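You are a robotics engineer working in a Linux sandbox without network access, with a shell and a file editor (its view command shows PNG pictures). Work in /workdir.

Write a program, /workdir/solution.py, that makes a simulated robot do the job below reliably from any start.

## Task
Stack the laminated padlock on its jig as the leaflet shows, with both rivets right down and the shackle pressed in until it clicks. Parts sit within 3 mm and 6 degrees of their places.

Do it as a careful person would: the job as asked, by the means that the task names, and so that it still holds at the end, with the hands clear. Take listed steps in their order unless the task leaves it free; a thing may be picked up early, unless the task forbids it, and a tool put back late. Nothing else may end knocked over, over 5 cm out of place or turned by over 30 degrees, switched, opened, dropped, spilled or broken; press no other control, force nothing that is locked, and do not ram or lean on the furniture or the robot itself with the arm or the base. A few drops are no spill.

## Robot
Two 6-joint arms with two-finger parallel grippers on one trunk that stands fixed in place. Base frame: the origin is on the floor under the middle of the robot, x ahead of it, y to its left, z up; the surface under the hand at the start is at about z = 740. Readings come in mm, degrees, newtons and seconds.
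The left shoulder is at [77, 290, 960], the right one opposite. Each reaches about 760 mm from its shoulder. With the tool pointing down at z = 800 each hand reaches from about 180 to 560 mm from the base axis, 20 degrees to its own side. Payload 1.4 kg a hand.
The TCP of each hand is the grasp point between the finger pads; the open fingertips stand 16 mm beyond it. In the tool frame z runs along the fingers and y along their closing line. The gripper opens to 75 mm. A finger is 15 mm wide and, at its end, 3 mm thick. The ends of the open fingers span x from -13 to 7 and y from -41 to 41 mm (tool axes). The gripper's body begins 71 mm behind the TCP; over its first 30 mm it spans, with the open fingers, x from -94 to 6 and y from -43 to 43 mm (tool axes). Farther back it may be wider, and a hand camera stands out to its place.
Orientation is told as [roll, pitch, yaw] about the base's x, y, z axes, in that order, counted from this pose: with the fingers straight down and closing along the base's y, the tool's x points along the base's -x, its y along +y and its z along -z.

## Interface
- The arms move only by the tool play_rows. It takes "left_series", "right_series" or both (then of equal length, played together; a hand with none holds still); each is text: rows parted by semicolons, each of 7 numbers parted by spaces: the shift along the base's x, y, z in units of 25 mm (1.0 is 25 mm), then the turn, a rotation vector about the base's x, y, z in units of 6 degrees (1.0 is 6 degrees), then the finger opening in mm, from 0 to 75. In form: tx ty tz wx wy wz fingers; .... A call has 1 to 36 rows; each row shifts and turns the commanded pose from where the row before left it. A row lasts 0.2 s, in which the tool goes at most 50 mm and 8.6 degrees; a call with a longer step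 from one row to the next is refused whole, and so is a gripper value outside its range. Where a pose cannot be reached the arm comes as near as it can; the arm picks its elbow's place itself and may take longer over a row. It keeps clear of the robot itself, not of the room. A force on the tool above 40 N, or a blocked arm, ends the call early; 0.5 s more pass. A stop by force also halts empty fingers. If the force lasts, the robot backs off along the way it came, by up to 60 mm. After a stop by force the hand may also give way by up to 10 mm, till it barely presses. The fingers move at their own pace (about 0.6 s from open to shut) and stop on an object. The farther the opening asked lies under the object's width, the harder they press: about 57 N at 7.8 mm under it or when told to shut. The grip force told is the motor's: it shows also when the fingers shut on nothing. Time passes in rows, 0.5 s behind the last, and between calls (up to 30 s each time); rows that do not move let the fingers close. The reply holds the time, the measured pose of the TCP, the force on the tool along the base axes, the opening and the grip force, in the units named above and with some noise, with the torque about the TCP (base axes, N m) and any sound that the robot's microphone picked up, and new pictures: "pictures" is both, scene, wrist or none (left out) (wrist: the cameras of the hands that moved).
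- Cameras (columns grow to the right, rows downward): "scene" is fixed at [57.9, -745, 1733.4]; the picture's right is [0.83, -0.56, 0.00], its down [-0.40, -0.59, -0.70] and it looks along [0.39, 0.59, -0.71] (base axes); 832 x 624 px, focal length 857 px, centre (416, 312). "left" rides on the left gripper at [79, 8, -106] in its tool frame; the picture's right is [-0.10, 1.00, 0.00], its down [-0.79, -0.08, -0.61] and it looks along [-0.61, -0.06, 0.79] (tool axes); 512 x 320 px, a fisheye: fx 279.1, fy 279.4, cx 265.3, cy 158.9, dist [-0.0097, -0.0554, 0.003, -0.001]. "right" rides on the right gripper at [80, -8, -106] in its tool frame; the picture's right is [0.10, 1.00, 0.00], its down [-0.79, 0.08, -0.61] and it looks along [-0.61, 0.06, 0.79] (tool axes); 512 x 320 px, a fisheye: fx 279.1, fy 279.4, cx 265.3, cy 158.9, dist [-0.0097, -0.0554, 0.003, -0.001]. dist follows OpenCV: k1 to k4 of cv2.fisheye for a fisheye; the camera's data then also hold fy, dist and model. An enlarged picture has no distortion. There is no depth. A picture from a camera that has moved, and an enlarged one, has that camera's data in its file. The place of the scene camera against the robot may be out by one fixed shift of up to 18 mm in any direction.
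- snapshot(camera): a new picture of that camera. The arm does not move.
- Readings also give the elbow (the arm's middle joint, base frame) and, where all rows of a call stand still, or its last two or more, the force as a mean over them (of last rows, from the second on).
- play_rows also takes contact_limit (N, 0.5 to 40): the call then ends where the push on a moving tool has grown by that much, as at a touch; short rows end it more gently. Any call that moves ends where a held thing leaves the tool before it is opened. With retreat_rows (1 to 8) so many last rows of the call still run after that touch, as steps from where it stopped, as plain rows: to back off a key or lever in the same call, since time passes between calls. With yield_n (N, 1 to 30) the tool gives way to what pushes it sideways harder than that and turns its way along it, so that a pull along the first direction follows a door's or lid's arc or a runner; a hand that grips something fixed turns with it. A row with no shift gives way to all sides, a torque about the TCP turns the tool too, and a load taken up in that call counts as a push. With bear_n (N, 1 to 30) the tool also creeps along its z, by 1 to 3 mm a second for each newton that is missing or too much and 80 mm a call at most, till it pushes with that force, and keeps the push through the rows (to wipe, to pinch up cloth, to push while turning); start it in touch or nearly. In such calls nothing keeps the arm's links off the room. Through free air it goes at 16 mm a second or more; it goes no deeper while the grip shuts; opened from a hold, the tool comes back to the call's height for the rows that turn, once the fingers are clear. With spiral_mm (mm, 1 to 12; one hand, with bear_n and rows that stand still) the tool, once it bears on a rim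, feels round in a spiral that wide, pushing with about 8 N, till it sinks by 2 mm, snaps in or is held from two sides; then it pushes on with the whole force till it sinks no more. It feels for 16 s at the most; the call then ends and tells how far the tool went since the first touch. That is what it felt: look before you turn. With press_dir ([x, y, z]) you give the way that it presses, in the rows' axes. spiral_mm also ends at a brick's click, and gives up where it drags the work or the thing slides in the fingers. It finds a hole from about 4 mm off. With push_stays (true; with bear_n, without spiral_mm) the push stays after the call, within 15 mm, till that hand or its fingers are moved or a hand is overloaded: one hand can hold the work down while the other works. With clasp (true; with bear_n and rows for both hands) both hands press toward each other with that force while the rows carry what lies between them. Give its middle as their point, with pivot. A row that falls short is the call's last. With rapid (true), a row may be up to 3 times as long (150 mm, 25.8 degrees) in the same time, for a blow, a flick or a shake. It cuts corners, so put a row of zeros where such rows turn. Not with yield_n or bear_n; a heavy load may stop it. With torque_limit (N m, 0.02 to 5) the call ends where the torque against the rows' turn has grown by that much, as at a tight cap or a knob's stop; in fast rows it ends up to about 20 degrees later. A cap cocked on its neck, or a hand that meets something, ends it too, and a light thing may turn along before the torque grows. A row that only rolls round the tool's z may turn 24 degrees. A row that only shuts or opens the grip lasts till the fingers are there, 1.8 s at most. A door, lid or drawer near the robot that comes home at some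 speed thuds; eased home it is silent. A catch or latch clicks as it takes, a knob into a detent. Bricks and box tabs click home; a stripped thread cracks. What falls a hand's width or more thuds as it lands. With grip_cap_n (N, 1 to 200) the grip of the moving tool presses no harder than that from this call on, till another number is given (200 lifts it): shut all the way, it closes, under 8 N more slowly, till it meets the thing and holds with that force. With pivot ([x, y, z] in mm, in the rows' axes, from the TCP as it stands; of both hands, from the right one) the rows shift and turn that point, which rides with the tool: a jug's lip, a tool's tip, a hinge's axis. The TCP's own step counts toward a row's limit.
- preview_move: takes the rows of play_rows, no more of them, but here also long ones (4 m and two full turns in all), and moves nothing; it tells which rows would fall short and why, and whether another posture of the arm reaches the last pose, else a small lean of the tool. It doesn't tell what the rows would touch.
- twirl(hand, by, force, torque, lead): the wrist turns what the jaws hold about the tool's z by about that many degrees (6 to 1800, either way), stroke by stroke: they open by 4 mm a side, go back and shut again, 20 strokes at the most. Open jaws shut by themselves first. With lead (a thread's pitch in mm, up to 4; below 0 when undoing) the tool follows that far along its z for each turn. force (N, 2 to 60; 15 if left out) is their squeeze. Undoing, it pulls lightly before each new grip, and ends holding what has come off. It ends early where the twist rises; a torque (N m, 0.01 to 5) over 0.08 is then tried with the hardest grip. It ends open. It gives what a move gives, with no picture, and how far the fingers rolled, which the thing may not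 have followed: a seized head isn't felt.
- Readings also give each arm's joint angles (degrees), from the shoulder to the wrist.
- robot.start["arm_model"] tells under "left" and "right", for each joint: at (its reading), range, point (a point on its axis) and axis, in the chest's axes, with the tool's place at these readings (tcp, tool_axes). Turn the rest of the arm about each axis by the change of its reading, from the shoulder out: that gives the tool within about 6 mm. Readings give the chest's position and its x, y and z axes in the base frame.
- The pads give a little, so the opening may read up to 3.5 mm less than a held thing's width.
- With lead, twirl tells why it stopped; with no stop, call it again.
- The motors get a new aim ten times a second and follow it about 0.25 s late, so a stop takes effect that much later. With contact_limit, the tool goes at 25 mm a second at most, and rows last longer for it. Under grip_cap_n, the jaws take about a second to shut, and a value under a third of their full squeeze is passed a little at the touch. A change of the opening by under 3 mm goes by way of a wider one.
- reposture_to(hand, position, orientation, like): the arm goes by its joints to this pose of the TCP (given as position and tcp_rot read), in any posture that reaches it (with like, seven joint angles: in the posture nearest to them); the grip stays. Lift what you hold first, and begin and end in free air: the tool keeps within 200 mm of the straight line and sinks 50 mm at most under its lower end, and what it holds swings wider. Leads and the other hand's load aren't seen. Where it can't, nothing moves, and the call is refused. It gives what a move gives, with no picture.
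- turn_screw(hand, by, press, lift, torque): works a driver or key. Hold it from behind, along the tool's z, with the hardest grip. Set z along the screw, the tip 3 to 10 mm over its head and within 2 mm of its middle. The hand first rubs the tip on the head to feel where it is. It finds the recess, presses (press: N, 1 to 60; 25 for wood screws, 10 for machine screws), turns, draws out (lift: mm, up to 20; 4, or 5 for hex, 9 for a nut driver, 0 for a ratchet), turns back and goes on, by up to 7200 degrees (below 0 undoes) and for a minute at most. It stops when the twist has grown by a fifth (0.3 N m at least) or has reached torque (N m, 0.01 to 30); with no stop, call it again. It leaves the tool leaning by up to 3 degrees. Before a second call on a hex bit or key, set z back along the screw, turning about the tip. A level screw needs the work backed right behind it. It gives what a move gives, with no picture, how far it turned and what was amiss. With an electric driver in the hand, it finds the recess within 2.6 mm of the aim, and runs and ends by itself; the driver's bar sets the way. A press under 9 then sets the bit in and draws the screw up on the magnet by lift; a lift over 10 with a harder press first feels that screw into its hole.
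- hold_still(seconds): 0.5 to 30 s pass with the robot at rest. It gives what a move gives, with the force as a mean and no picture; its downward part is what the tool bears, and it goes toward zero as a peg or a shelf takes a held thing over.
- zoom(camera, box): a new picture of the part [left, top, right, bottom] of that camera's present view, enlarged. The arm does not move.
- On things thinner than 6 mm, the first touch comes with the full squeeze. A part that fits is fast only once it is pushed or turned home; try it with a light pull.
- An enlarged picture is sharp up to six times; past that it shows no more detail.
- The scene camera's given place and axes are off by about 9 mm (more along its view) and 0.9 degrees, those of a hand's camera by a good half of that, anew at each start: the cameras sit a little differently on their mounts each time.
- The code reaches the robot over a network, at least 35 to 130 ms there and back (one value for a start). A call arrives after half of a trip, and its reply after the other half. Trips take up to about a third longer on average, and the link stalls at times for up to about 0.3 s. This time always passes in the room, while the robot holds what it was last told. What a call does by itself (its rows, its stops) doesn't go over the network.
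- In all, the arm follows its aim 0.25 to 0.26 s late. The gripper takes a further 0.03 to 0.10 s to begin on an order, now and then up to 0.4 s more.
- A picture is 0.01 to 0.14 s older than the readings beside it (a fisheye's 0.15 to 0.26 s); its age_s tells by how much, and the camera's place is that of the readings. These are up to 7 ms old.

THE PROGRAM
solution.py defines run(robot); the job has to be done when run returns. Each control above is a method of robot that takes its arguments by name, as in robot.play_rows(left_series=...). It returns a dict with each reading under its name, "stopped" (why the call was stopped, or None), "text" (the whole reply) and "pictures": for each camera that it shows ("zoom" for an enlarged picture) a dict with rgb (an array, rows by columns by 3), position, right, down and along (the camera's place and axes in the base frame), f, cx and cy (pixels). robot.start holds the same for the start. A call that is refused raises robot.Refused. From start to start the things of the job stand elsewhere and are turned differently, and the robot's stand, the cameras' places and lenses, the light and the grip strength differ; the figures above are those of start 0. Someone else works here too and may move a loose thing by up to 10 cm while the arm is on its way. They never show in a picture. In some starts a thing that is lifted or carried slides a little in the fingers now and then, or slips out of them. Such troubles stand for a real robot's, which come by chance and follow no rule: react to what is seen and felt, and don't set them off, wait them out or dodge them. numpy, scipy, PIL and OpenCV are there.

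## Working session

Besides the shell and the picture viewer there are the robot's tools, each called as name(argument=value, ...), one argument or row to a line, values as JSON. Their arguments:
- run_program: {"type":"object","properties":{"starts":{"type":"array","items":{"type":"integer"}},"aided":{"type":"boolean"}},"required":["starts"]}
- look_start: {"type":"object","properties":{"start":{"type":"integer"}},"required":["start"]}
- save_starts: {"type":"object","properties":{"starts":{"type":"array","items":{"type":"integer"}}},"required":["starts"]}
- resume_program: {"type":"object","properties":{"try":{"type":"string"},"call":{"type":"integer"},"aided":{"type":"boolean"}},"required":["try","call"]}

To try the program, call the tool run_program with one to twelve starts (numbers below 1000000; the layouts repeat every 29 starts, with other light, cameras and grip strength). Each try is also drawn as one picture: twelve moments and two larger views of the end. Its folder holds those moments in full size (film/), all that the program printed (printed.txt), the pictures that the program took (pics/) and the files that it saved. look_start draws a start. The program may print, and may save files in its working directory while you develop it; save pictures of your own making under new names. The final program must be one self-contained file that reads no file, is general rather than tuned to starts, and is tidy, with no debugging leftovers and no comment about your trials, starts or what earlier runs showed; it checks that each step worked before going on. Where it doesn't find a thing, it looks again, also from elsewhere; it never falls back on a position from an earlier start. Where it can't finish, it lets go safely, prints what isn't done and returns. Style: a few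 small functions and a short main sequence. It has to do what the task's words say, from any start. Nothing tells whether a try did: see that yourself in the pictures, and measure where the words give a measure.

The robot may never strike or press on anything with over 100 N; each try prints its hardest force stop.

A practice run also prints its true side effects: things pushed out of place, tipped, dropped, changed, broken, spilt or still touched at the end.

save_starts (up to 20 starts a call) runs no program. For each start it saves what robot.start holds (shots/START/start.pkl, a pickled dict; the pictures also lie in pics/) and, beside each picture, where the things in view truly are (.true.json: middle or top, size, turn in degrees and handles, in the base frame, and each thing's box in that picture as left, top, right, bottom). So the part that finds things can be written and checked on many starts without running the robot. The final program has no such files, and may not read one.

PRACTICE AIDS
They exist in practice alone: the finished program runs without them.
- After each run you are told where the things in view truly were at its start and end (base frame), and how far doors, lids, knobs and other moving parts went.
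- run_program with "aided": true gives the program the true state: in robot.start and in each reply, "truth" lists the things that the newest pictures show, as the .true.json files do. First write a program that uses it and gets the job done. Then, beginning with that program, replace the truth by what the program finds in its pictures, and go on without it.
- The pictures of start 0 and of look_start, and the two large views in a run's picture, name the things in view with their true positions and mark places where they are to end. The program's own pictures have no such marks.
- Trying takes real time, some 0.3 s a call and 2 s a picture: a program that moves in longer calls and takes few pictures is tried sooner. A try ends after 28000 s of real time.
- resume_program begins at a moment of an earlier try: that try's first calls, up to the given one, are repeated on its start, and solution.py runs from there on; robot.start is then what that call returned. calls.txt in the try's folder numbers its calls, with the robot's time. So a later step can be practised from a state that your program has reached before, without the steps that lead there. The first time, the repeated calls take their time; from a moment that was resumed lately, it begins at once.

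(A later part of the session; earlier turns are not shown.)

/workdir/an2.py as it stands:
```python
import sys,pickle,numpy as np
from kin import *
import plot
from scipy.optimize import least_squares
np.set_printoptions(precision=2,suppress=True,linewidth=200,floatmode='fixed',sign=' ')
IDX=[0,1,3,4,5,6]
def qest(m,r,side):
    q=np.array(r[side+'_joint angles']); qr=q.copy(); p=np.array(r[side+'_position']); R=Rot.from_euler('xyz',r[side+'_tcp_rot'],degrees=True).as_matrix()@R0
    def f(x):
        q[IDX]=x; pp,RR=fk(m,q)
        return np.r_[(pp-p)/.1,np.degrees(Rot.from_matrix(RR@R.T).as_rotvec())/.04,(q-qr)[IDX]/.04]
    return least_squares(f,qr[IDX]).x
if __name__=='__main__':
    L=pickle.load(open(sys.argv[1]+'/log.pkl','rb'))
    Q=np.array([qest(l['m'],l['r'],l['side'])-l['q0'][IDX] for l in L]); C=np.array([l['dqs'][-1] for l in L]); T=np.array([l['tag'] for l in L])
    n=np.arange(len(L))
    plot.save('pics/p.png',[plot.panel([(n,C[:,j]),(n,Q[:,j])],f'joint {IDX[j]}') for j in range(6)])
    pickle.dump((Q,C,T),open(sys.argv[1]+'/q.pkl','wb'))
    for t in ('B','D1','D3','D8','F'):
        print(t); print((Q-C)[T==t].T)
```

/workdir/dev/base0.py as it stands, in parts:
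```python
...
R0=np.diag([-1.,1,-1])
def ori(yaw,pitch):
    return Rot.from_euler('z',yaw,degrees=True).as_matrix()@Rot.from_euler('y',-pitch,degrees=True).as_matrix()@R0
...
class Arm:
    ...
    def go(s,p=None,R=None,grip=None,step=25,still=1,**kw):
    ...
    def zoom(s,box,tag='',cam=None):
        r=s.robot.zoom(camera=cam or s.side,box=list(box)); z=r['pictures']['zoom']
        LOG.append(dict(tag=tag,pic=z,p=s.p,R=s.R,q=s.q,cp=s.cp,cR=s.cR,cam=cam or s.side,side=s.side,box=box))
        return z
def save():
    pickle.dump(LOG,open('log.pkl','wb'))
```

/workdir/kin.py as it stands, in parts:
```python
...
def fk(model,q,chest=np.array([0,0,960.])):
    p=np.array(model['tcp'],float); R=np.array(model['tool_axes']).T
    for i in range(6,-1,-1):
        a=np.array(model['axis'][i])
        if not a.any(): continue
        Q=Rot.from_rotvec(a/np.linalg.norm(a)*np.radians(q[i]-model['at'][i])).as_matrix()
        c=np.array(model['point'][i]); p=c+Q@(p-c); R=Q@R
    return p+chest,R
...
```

run_program(
  starts=[1],
)

```text
start 1: the program ran to its end; ended at 169 s after 194 calls; force stops 0; side effects: none; picture: runs/007_start1/film.png
truly, at the start (base frame, mm): keyhole plate middle [462.0, 70.0, 760.0], turned -90.0 degrees; core plate middle [465.0, 165.0, 760.0], turned -93.0 degrees; core plate middle [588.0, 75.0, 760.0], turned -86.0 degrees; core plate middle [526.0, 166.0, 760.0], turned -90.0 degrees; latch plate middle [590.0, 166.0, 760.0], turned -90.0 degrees; shackle plate middle [525.0, 64.0, 760.0], turned -89.0 degrees; lock cylinder middle [510.0, -208.0, 758.0], turned -99.0 degrees; locking bar middle [513.0, -165.0, 750.0], turned -88.0 degrees; rivet middle [476.0, -255.0, 765.0], turned -90.0 degrees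; rivet middle [524.0, -255.0, 765.0], turned -90.0 degrees; shackle middle [562.0, -184.0, 780.0], turned -90.0 degrees; lock case middle [458.0, -384.0, 761.0], turned -86.0 degrees; dead bolt middle [536.0, -374.0, 757.0], turned -90.0 degrees; cover plate middle [608.0, -384.0, 759.0], turned -90.0 degrees; bolt keep middle [536.0, -458.0, 758.0], turned -90.0 degrees
truly, at the end (base frame, mm): keyhole plate middle [462.0, 70.0, 760.0], turned -90.0 degrees; core plate middle [465.0, 165.0, 760.0], turned -93.0 degrees; core plate middle [588.0, 75.0, 760.0], turned -86.0 degrees; core plate middle [526.0, 166.0, 760.0], turned -90.0 degrees; latch plate middle [590.0, 166.0, 760.0], turned -90.0 degrees; shackle plate middle [525.0, 64.0, 760.0], turned -89.0 degrees; lock cylinder middle [510.0, -208.0, 758.0], turned -99.0 degrees; locking bar middle [513.0, -165.0, 750.0], turned -88.0 degrees; rivet middle [476.0, -255.0, 765.0], turned -90.0 degrees; rivet middle [524.0, -255.0, 765.0], turned -90.0 degrees; shackle middle [562.0, -184.0, 780.0], turned -90.0 degrees; padlock leaflet middle [741.0, -89.0, 873.0], turned -93.0 degrees; lock case middle [458.0, -384.0, 761.0], turned -86.0 degrees; dead bolt middle [536.0, -374.0, 757.0], turned -90.0 degrees; cover plate middle [608.0, -384.0, 759.0], turned -90.0 degrees; bolt keep middle [536.0, -458.0, 758.0], turned -90.0 degrees
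left t 2.5 cmd [420.  70. 880.] err [-1.1 -2.9  6.5] [-0.78 -0.3  -0.15] F [-0.8  0.   0.2] q [ 36.4  22.1   0.  101.5  30.8 106.8  32.6] op 75.0 
left t 4.6 cmd [500. -45. 870.] err [0.4 2.7 3.2] [-0.35 -0.   -0.2 ] F [-4.9  5.8 -1.6] q [ 40.8  56.3   0.   47.3  52.4 108.7  36.7] op 75.0 
t: 168.8
left_position: [501.8, -44.3, 874.7]
left_tcp_rot: [-0.6, -30.5, 0.3]
left_wrist_force: [2.5, -3.4, 1.2]
left_moment: [0.08, 0.04, 0.03]
left_opening: 75.0
left_gripper_force: 0.1
left_joint angles: [40.9, 56.8, 0.0, 46.2, 52.8, 109.1, 37.0]
left_elbow: [244.0, 143.8, 1107.7]
right_position: [299.1, -146.1, 975.2]
right_tcp_rot: [0.4, 0.0, 0.1]
right_wrist_force: [-0.2, -1.3, -0.6]
right_moment: [0.0, 0.0, 0.01]
right_opening: 74.8
right_gripper_force: 0.0
right_joint angles: [28.3, 10.8, 0.0, 93.8, 75.2, 89.6, 28.3]
right_elbow: [120.6, -267.3, 1218.5]
left joints allow a turn about the tool's z of: [20.0, -80.0]
chest position: [-0.0, 0.1, 959.9]
chest axes: [[1.0, 0.0, 0.0], [0.0, 1.0, 0.0], [0.0, 0.0, 1.0]]
```

```bash
cd /workdir; python3 an2.py runs/007_start1 >/dev/null
```

```text
(no output)
```

View /workdir/pics/p.png

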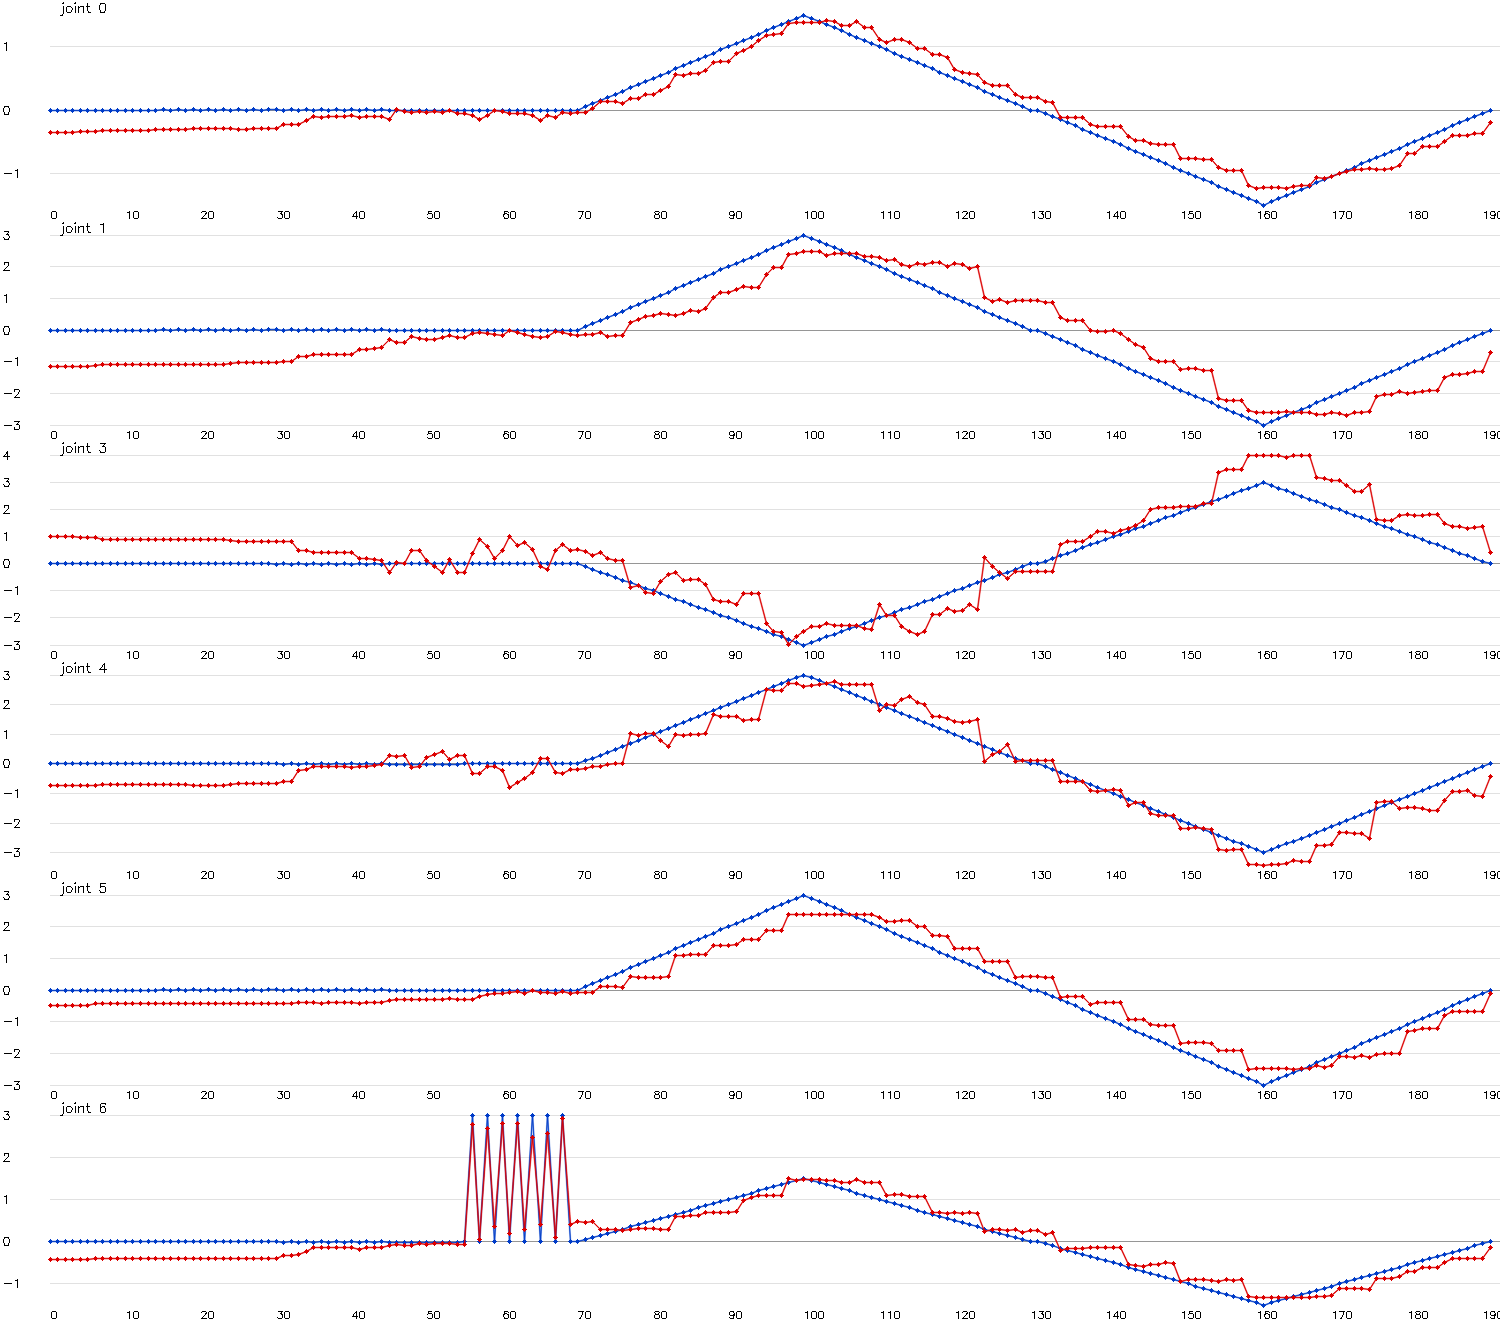

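```bash
cd /workdir; cat > an4.py <<'E'
import sys,pickle,numpy as np
from kin import *
np.set_printoptions(precision=1,suppress=True,linewidth=220,floatmode='fixed',sign=' ')
IDX=[0,1,3,4,5,6]
L=pickle.load(open(sys.argv[1]+'/log.pkl','rb')); Q,C,T=pickle.load(open(sys.argv[1]+'/q.pkl','rb'))
E=[]
for l,q,c in zip(L,Q,C):
    qq=l['q0'].copy(); qq[IDX]+=q; qc=l['q0'].copy(); qc[IDX]+=c
    p,R=fk(l['m'],qq); pc,Rc=fk(l['m'],qc); E.append(np.r_[p-pc,np.degrees(Rot.from_matrix(R@Rc.T).as_rotvec())])
E=np.array(E)
for t in sys.argv[2:]:
    print(t); print(E[T==t].T[:,:30]); print('dt',np.diff([l['r']['t'] for l in L if l['tag']==t])[:8])
E
python3 an4.py runs/007_start1 G2 I J6;python3 an4.py runs/006_start1 F D8
```

```text
G2
[[ 1.7  1.0  1.1  0.7  0.5 -0.2 -0.0 -0.2 -0.1 -0.2 -0.1  0.3  0.3  0.2  0.3]
 [ 1.0  0.6  0.6  0.9  0.5  0.0  0.1  0.0 -0.0 -0.0 -0.1 -0.2 -0.3 -0.4 -0.3]
 [ 5.6  5.3  5.5  5.0  5.4  4.8  5.1  4.9  5.1  4.9  5.1  4.3  4.6  4.4  4.6]
 [-0.7 -0.6 -0.6 -0.5 -0.5 -0.5 -0.5 -0.5 -0.5 -0.5 -0.5 -0.5 -0.5 -0.5 -0.5]
 [-0.4 -0.3 -0.3 -0.2 -0.2 -0.1 -0.1 -0.1 -0.1 -0.1 -0.1 -0.1 -0.1 -0.1 -0.1]
 [-0.2 -0.2 -0.2 -0.2 -0.2 -0.2 -0.2 -0.2 -0.2 -0.2 -0.2 -0.2 -0.2 -0.2 -0.2]]
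dt [ 0.7  0.8  0.7  0.8  0.7  0.8  0.7  0.8]
I
[[ 0.7 -1.0 -0.9 -1.2 -1.4 -1.0 -0.7 -0.4 -1.2  0.1]
 [ 0.1 -0.3 -0.0  0.4  0.2  0.2 -0.3 -0.3  0.0 -0.5]
 [ 4.1  2.8  3.0 -0.8 -0.3  1.7  2.9  3.2  0.4  3.3]
 [-0.4 -0.2 -0.2 -0.1 -0.1 -0.1 -0.2 -0.2 -0.1 -0.3]
 [-0.0  0.1  0.1  0.3  0.3  0.2  0.1  0.1  0.3  0.0]
 [-0.1 -0.2 -0.2 -0.2 -0.1 -0.1 -0.1 -0.1 -0.1 -0.1]]
dt [ 2.6  2.5  2.6  2.5  2.6  2.5  2.6  2.6]
J6
[[ 0.1 -0.1 -1.1 -1.3 -0.3 -0.7 -0.5  0.2 -0.7  0.0  0.9  0.6 -0.1 -0.9 -0.7]
 [-0.5  0.2  2.0  1.8 -0.5  0.6  0.6  0.5  0.7  1.6  0.8  0.7  1.1  1.2  0.5]
 [ 3.4 -0.7 -3.8 -2.5  0.3 -0.8 -4.6 -2.2 -2.7 -0.7  2.7  2.6 -2.0 -2.9 -1.1]
 [-0.3 -0.1  0.1  0.3 -0.3  0.1 -0.0  0.0 -0.1  0.3 -0.4  0.0 -0.0  0.2 -0.2]
 [-0.0  0.1  0.5  0.4  0.0  0.1  0.2  0.0  0.2  0.0 -0.1 -0.1  0.2  0.3  0.2]
 [-0.1 -0.2  0.1 -0.3  0.3 -0.2  0.2 -0.1  0.3 -0.4  0.5 -0.3  0.2 -0.1  0.4]]
dt [ 0.8  0.8  0.9  0.8  0.7  0.8  0.7  0.8]
F
[[-0.9  0.3 -1.1 -0.0  0.2  0.4  0.2 -1.0]
 [ 0.9  0.7 -0.5  1.0 -2.3  0.4 -1.3  0.9]
 [ 1.9  2.1 -2.3 -2.3  3.8  1.6  1.0 -3.0]
 [ 0.0  0.0  0.2  0.2 -0.2 -0.0 -0.1  0.4]
 [ 0.3  0.2  0.7  0.6  0.0  0.2  0.4  0.7]
 [-0.0 -0.0 -0.2 -0.1 -0.1 -0.1 -0.1 -0.1]]
dt [ 3.9  4.0  4.0  4.0  4.0  3.9  4.0]
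D8
[[ 2.3  1.4  0.3  1.4  0.4  1.7]
 [-0.0  0.5  0.6  0.9 -0.6  0.8]
 [ 8.0  7.6  3.8  5.7  7.1  7.5]
 [-1.1 -0.9 -0.5 -0.6 -0.7 -0.8]
 [-0.3  0.0  0.1  0.1  0.0 -0.0]
 [-0.3 -0.1  0.0 -0.2 -0.1 -0.1]]
dt [ 3.1  3.2  3.3  3.1  3.1]
```

```bash
cd /workdir; python3 -c "
import pickle,numpy as np,cv2
ims=[]
for s in range(24):
    d=pickle.load(open(f'shots/{s}/start.pkl','rb')); ims.append(d['pictures']['right' if s%2 else 'left']['rgb'][70:290,60:460])
W=np.vstack([np.hstack(ims[i*4:i*4+4]) for i in range(6)]); cv2.imwrite('pics/m.png',W[...,::-1])"
```

```text
(no output)
```

View /workdir/pics/m.png

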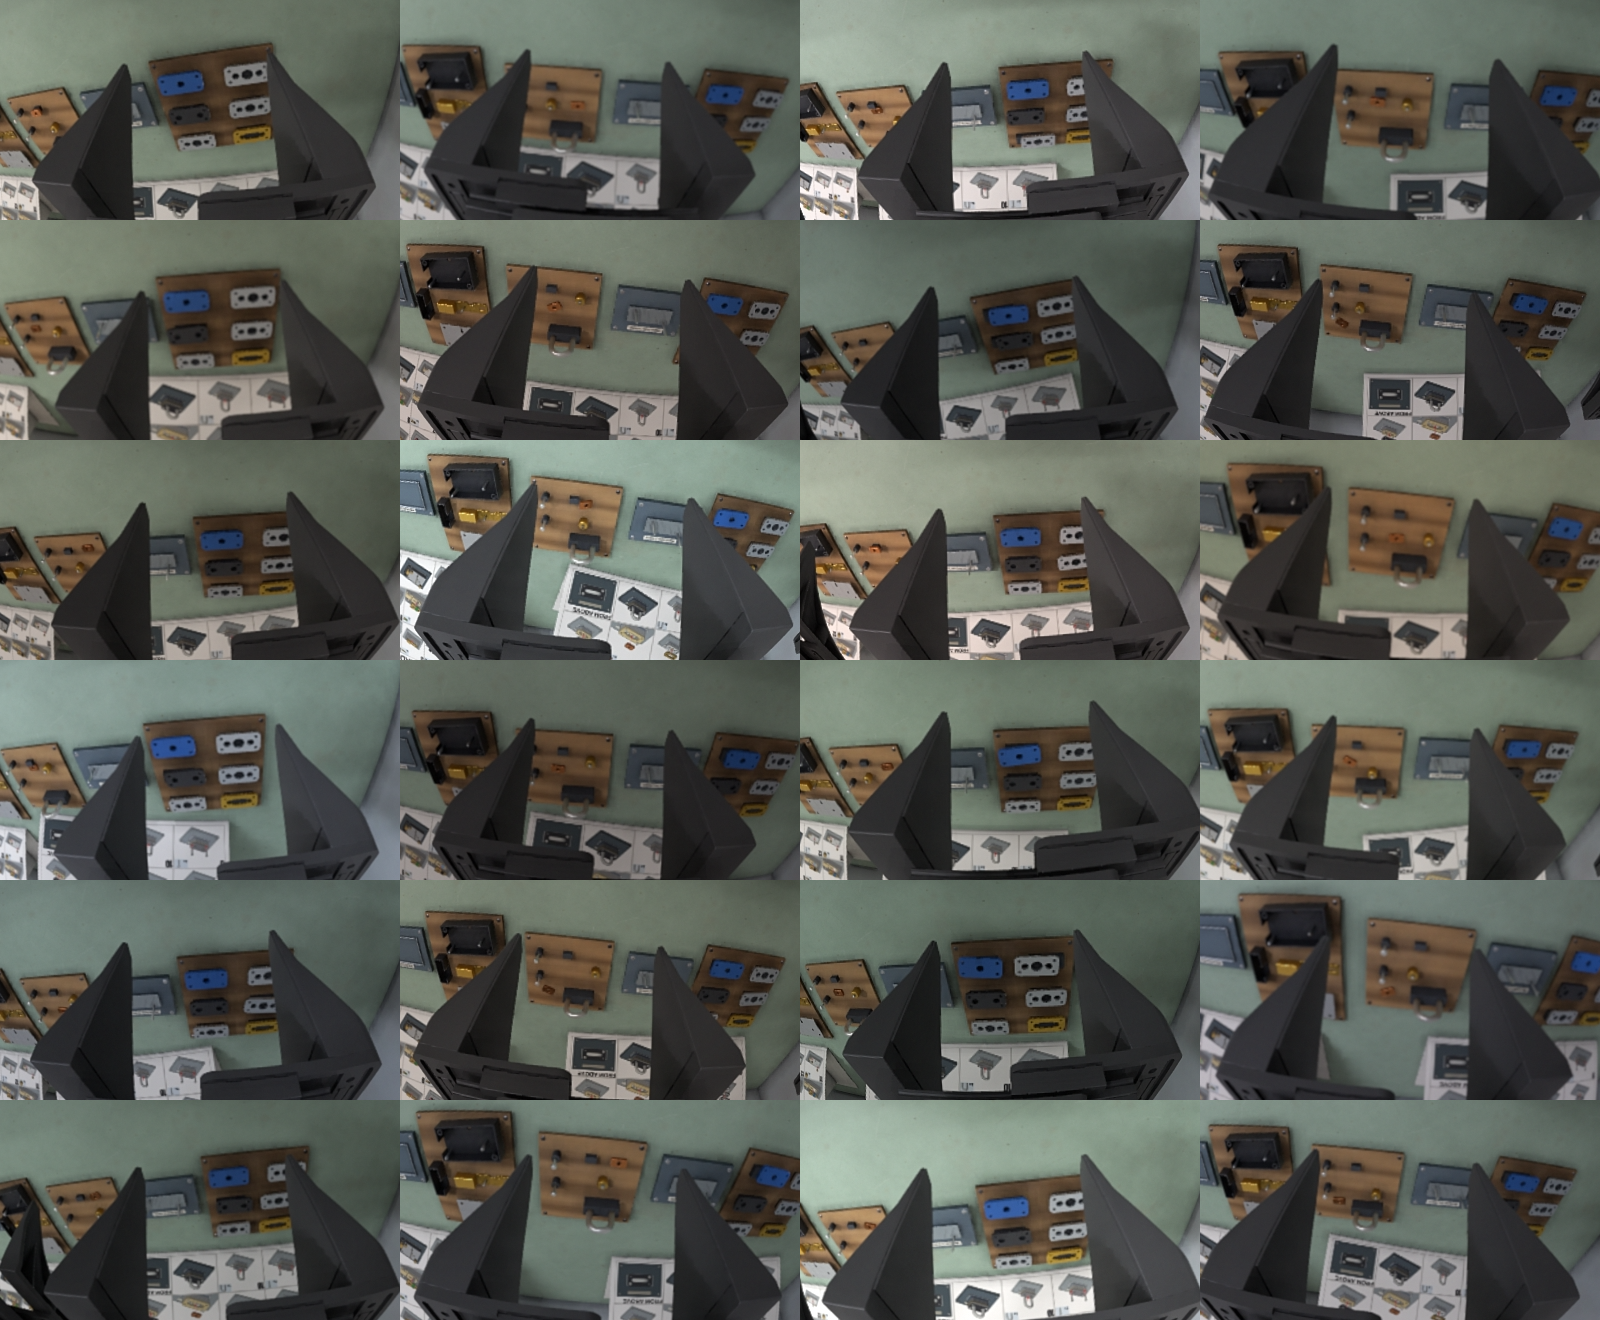

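```bash
cd /workdir; cat >> dev/base0.py <<'E'
CAMS={'left':([79,8,-106],[[-.1,1,0],[-.79,-.08,-.61],[-.61,-.06,.79]]),'right':([80,-8,-106],[[.1,1,0],[-.79,.08,-.61],[-.61,.06,.79]])}
def look(A,P,w,tag=''):
    c=A.robot.start['pictures'][A.side]
    p0=np.array(A.robot.start[A.side+'_position']); Rs=Rot.from_euler('xyz',A.robot.start[A.side+'_tcp_rot'],degrees=True).as_matrix()@R0
    cp=A.p+A.R@Rs.T@(c['position']-p0); cR=A.R@Rs.T@np.c_[c['right'],c['down'],c['along']]
    v=cR.T@(np.array(P,float)-cp); th=np.arctan2(np.hypot(v[0],v[1]),v[2]); k=c['dist']
    td=th*(1+k[0]*th**2+k[1]*th**4+k[2]*th**6+k[3]*th**8); u=np.array([c['cx'],c['cy']])+c['f']*td*v[:2]/np.hypot(v[0],v[1])
    h=c['f']*w/2/np.linalg.norm(v)
    box=[max(0,u[0]-h),max(0,u[1]-h),min(512,u[0]+h),min(320,u[1]+h)]
    try: return A.zoom([int(round(b)) for b in box],tag)
    except Exception as e: print('zoom failed',tag,box,e)
def slook(A,P,w,tag=''):
    c=A.robot.start['pictures']['scene']; v=np.c_[c['right'],c['down'],c['along']].T@(np.array(P,float)-c['position'])
    u=np.array([c['cx'],c['cy']])+c['f']*v[:2]/v[2]; h=c['f']*w/2/v[2]
    return A.zoom([int(u[0]-h),int(u[1]-h*.75),int(u[0]+h),int(u[1]+h*.75)],tag,'scene')
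E
cat > dev/e4.py <<'E'
def run(robot):
    L=Arm(robot,'left'); R=Arm(robot,'right')
    J=[500,-45,765]
    R.go([430,-190,900],ori(0,0)); 
    look(R,[520,-200,750],260,'trayR')
    R.go([480,-200,860],ori(0,10)); look(R,[520,-200,750],220,'trayR')
    R.go([500,-200,810],ori(0,5)); look(R,[480,-210,750],150,'trayR'); look(R,[510,-208,758],55,'cyl'); look(R,[513,-165,750],55,'bar'); look(R,[476,-255,765],70,'rivet')
    R.go([440,-200,810],ori(0,35)); look(R,[510,-208,758],60,'cyl'); look(R,[476,-255,765],70,'rivet');look(R,[562,-184,780],110,'shackle')
    R.go([490,-185,830],ori(0,25)); look(R,[562,-184,780],110,'shackle')
    R.go([490,-120,870],ori(0,10)); look(R,J,180,'jig')
    R.go([500,-45,840],ori(0,10)); look(R,J,170,'jig')
    R.go([520,-45,820],ori(0,15)); look(R,J,150,'jig')
    R.go([440,-45,810],ori(0,40)); look(R,J,150,'jig'); look(R,J,80,'jig')
    R.go([400,-250,900],ori(0,0))
    L.go([440,110,920],ori(0,0)); look(L,[526,118,750],300,'trayL')
    L.go([480,110,870],ori(0,10)); look(L,[526,118,750],270,'trayL')
    L.go([490,70,820],ori(0,10)); look(L,[462,70,760],95,'keyhole'); look(L,[525,64,760],95,'splate')
    L.go([500,166,820],ori(0,10)); look(L,[465,165,760],95,'core'); look(L,[526,166,760],95,'core')
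    L.go([590,166,810],ori(0,25)); look(L,[590,166,760],95,'latch')
    L.go([560,70,810],ori(0,25)); look(L,[525,64,760],95,'splate')
    L.go([460,70,850],ori(-45,15)); look(L,J,160,'jig')
    R.go([450,-100,850],ori(0,0))
    look(L,[450,-100,850],110,'fingR'); slook(L,[450,-100,860],130,'fingRs')
    R.go(grip=20,still=4); look(L,[450,-100,850],110,'fingR'); 
    L.go([440,60,850],ori(-70,35)); look(L,[450,-100,850],100,'fingR');  look(L,[450,-100,845],55,'fingR')
    R.go([450,-100,880],ori(0,30),grip=75); 
    for A in (L,R):
        for g in (75,50,25,0):
            A.go(grip=g,still=4); look(A,A.p+A.R[:,2]*5,110,f'self{g}')
    save()
E
cat dev/base0.py dev/e4.py > solution.py
```

```text
(no output)
```

run_program(
  starts=[2],
)

```text
start 2: the program ran to its end; ended at 55 s after 66 calls; force stops 0; side effects: none; picture: runs/008_start2/film.png
truly, at the start (base frame, mm): keyhole plate middle [462.0, 70.0, 760.0], turned -90.0 degrees; core plate middle [462.0, 163.0, 760.0], turned -88.0 degrees; core plate middle [591.0, 84.0, 760.0], turned -89.0 degrees; core plate middle [526.0, 166.0, 760.0], turned -90.0 degrees; latch plate middle [591.0, 169.0, 760.0], turned -93.0 degrees; shackle plate middle [523.0, 64.0, 760.0], turned -91.0 degrees; lock cylinder middle [518.0, -169.0, 758.0], turned -87.0 degrees; locking bar middle [492.0, -205.0, 750.0], turned -82.0 degrees; rivet middle [476.0, -255.0, 765.0], turned -90.0 degrees; rivet middle [524.0, -255.0, 765.0], turned -90.0 degrees; shackle middle [562.0, -184.0, 780.0], turned -90.0 degrees; lock case middle [458.0, -384.0, 761.0], turned -86.0 degrees; dead bolt middle [536.0, -374.0, 757.0], turned -90.0 degrees
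truly, at the end (base frame, mm): keyhole plate middle [462.0, 70.0, 760.0], turned -90.0 degrees; core plate middle [462.0, 163.0, 760.0], turned -88.0 degrees; core plate middle [591.0, 84.0, 760.0], turned -89.0 degrees; core plate middle [526.0, 166.0, 760.0], turned -90.0 degrees; latch plate middle [591.0, 169.0, 760.0], turned -93.0 degrees; shackle plate middle [523.0, 64.0, 760.0], turned -91.0 degrees; lock cylinder middle [518.0, -169.0, 758.0], turned -87.0 degrees; locking bar middle [492.0, -205.0, 750.0], turned -82.0 degrees; rivet middle [476.0, -255.0, 765.0], turned -90.0 degrees; rivet middle [524.0, -255.0, 765.0], turned -90.0 degrees; shackle middle [562.0, -184.0, 780.0], turned -90.0 degrees; lock case middle [458.0, -384.0, 761.0], turned -86.0 degrees; dead bolt middle [536.0, -374.0, 757.0], turned -90.0 degrees; padlock leaflet middle [787.0, -88.0, 873.0], turned -92.0 degrees; cover plate middle [608.0, -384.0, 759.0], turned -90.0 degrees; bolt keep middle [536.0, -458.0, 758.0], turned -90.0 degrees
2.3 62.  93.7 23.7] op 74.9 
left t 23.9 cmd [490.  70. 820.] err [-1.9  0.5  4.8] [-0.1   0.4  -0.12] F [-2.5  1.2 -0.9] q [27.3 56.1  0.  56.4 58.9 94.3 26.8] op 74.9 
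left t 25.7 cmd [500. 166. 820.] err [-2.2 -0.7 -6.9] [0.59 0.7  0.4 ] F [ 4.  -0.6 -1. ] q [16.7 49.8  0.  70.7 50.7 93.3 16.8] op 74.9 
left t 27.4 cmd [590. 166. 810.] err [-2.9 -4.1  3. ] [-0.36  0.3  -0.27] F [-2.8  1.2  0.1] q [15.4 56.4  0.  60.2 39.3 95.9 13.9] op 74.9 
left t 29.3 cmd [560.  70. 810.] err [2.2 0.6 2.4] [-0.63 -0.4  -0.2 ] F [-3.8  2.4 -0.2] q [ 25.8  58.7   0.   55.9  42.  100.2  23.7] op 74.9 
left t 31.8 cmd [460.  70. 850.] err [ 2.2  1.9 -6.6] [0.42 0.15 0.95] F [ 3.  -1.5  0. ] q [ 29.7  43.3   0.   75.4  47.1  86.6 -14. ] op 74.9 
right t 34.1 cmd [ 450. -100.  850.] err [-0.3 -0.9  3.4] [ 0.2 -0.5  0.1] F [-3.6 -0.7 -0.4] q [24.7 50.9  0.  60.3 68.3 90.  24.6] op 74.8 
right t 36.2 cmd [ 450. -100.  850.] err [-0.5 -1.1  2.5] [0.  0.  0.1] F [-3.7 -0.9  0.5] q [24.7 51.5  0.  59.5 69.  90.  24.6] op 20.0 
left t 38.3 cmd [440.  60. 850.] err [-1.1 -0.5 -5.8] [0.36 0.75 0.4 ] F [ 1.8 -1.2 -0.1] q [ 27.3  29.3   0.  102.2  21.9  67.2 -36.7] op 74.9 
right t 40.3 cmd [ 450. -100.  880.] err [-0.8 -1.  -2.4] [-0.17  0.9   0.  ] F [2.4 1.7 0.4] q [ 29.9  25.    0.   99.2  30.  104.1  26.6] op 74.6 
left t 41.8 cmd [440.  60. 850.] err [-1.2 -0.3 -5.8] [0.36 0.75 0.4 ] F [ 2.4 -1.3 -0.6] q [ 27.3  29.3   0.  102.2  21.9  67.2 -36.7] op 74.9 
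left t 43.7 cmd [440.  60. 850.] err [-1.3 -0.1 -5.9] [0.49 0.7  0.06] F [ 0.3 -0.8 -0.4] q [ 27.3  29.3   0.  102.2  22.1  67.2 -37.1] op 49.8 
left t 45.6 cmd [440.  60. 850.] err [-1.  -0.2 -5.7] [0.36 0.48 0.07] F [ 1.8 -1.2 -0.3] q [ 27.3  29.2   0.  102.4  21.7  67.2 -37.1] op 24.6 
left t 47.5 cmd [440.  60. 850.] err [-1.3  0.  -5.8] [0.42 0.59 0.12] F [ 0.  -0.2 -0.8] q [ 27.3  29.2   0.  102.4  21.8  67.2 -37.1] op 0.0 
right t 49.1 cmd [ 450. -100.  880.] err [-1.1 -0.8 -2.5] [-0.17  0.9   0.  ] F [ 1.7  0.7 -0.4] q [ 29.9  25.    0.   99.3  30.  104.1  26.7] op 74.6 
right t 51.0 cmd [ 450. -100.  880.] err [-1.2 -0.8 -2.5] [-0.17  0.9   0.  ] F [ 0.9 -0.2  0.4] q [ 29.9  25.    0.   99.3  30.  104.1  26.7] op 49.4 
right t 52.9 cmd [ 450. -100.  880.] err [-1.2 -0.8 -2.4] [-0.17  0.9   0.  ] F [ 1.7  0.7 -0.5] q [ 29.9  25.    0.   99.3  30.  104.1  26.7] op 24.6 
right t 54.8 cmd [ 450. -100.  880.] err [-1.2 -0.8 -2.4] [-0.17  0.9   0.  ] F [ 2.   1.4 -0.6] q [ 30.   25.    0.   99.3  30.  104.1  26.7] op 0.0
```

```bash
cd /workdir; cat > show.py <<'E'
import sys,pickle,numpy as np,cv2
def mont(ims,cols,name='pics/m.png',size=512):
    out=[]
    for im in ims:
        s=size/max(im.shape[:2]); im=cv2.resize(im,None,fx=s,fy=s,interpolation=cv2.INTER_AREA if s<1 else cv2.INTER_LINEAR) if s!=1 else im
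        c=np.zeros((size,size,3),np.uint8); c[:im.shape[0],:im.shape[1]]=im[:size,:size]; out.append(c)
    while len(out)%cols: out.append(np.zeros_like(out[0]))
    cv2.imwrite(name,np.vstack([np.hstack(out[i:i+cols]) for i in range(0,len(out),cols)])[...,::-1])
if __name__=='__main__':
    L=pickle.load(open(sys.argv[1]+'/log.pkl','rb'))
    if len(sys.argv)==2: print([(i,l['tag'],int(l['pic']['f'])) for i,l in enumerate(L)]); sys.exit()
    ims=[]
    for i in sys.argv[3:]:
        im=L[int(i)]['pic']['rgb'].copy(); cv2.putText(im,f"{i} {L[int(i)]['tag']}",(4,14),0,.5,(255,255,0)); ims.append(im)
    mont(ims,int(sys.argv[2]))
E
python3 show.py runs/008_start2; python3 show.py runs/008_start2 3 2 3 4 5 6 7 8 9 12
```

```text
[(0, 'trayR', 509), (1, 'trayR', 459), (2, 'trayR', 481), (3, 'cyl', 1606), (4, 'bar', 1676), (5, 'rivet', 864), (6, 'cyl', 1764), (7, 'rivet', 1125), (8, 'shackle', 1146), (9, 'shackle', 974), (10, 'jig', 447), (11, 'jig', 476), (12, 'jig', 440), (13, 'jig', 585), (14, 'jig', 1223), (15, 'trayL', 434), (16, 'trayL', 372), (17, 'keyhole', 785), (18, 'splate', 1035), (19, 'core', 713), (20, 'core', 955), (21, 'latch', 760), (22, 'splate', 620), (23, 'jig', 773), (24, 'fingR', 706), (25, 'fingRs', 6992), (26, 'fingR', 706), (27, 'fingR', 1341), (28, 'fingR', 1910), (29, 'self75', 551), (30, 'self50', 551), (31, 'self25', 551), (32, 'self0', 551), (33, 'self75', 552), (34, 'self50', 552), (35, 'self25', 552), (36, 'self0', 552)]
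```

View /workdir/pics/m.png

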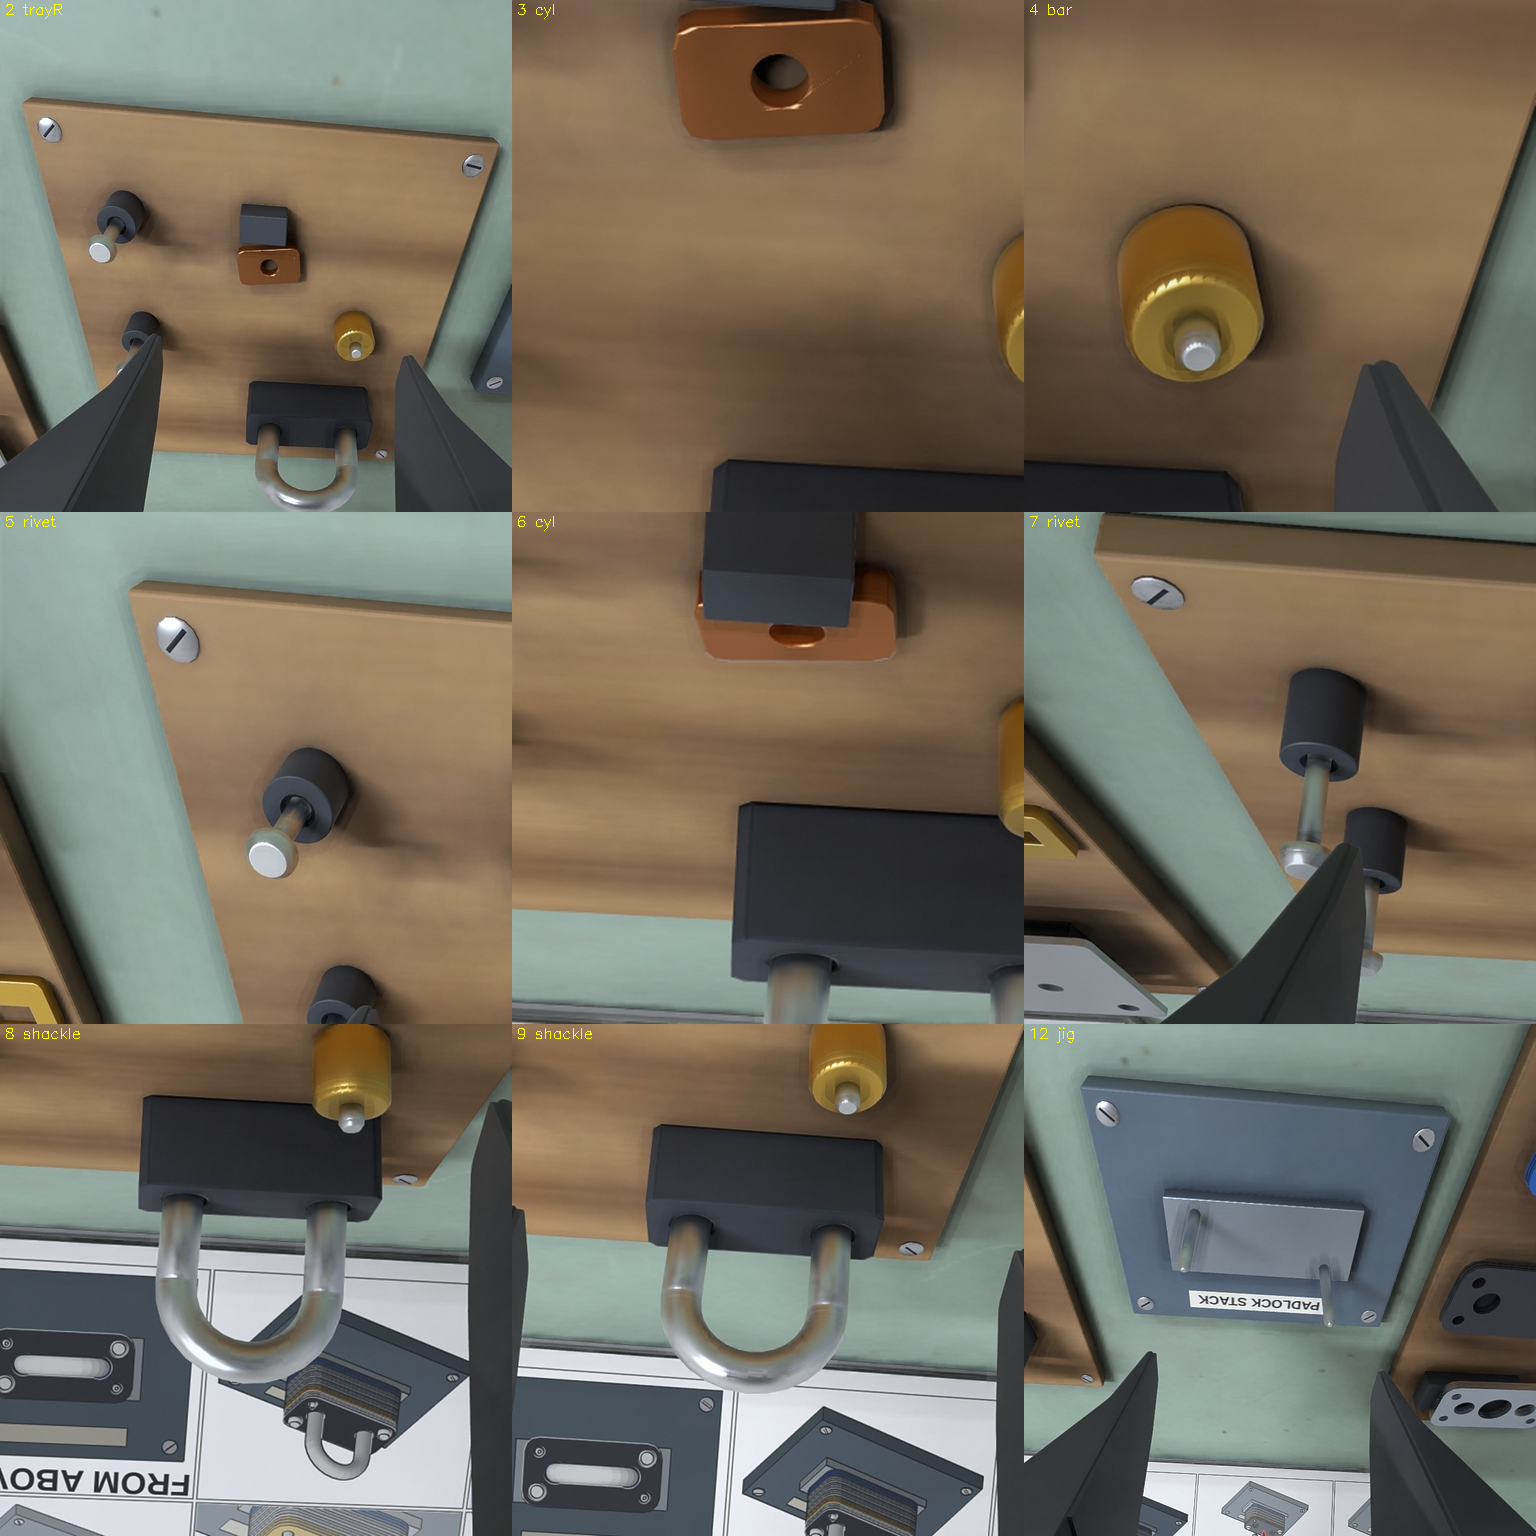

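```bash
cd /workdir; python3 show.py runs/008_start2 3 14 16 17 18 20 21 24 27 28
```

```text
(no output)
```

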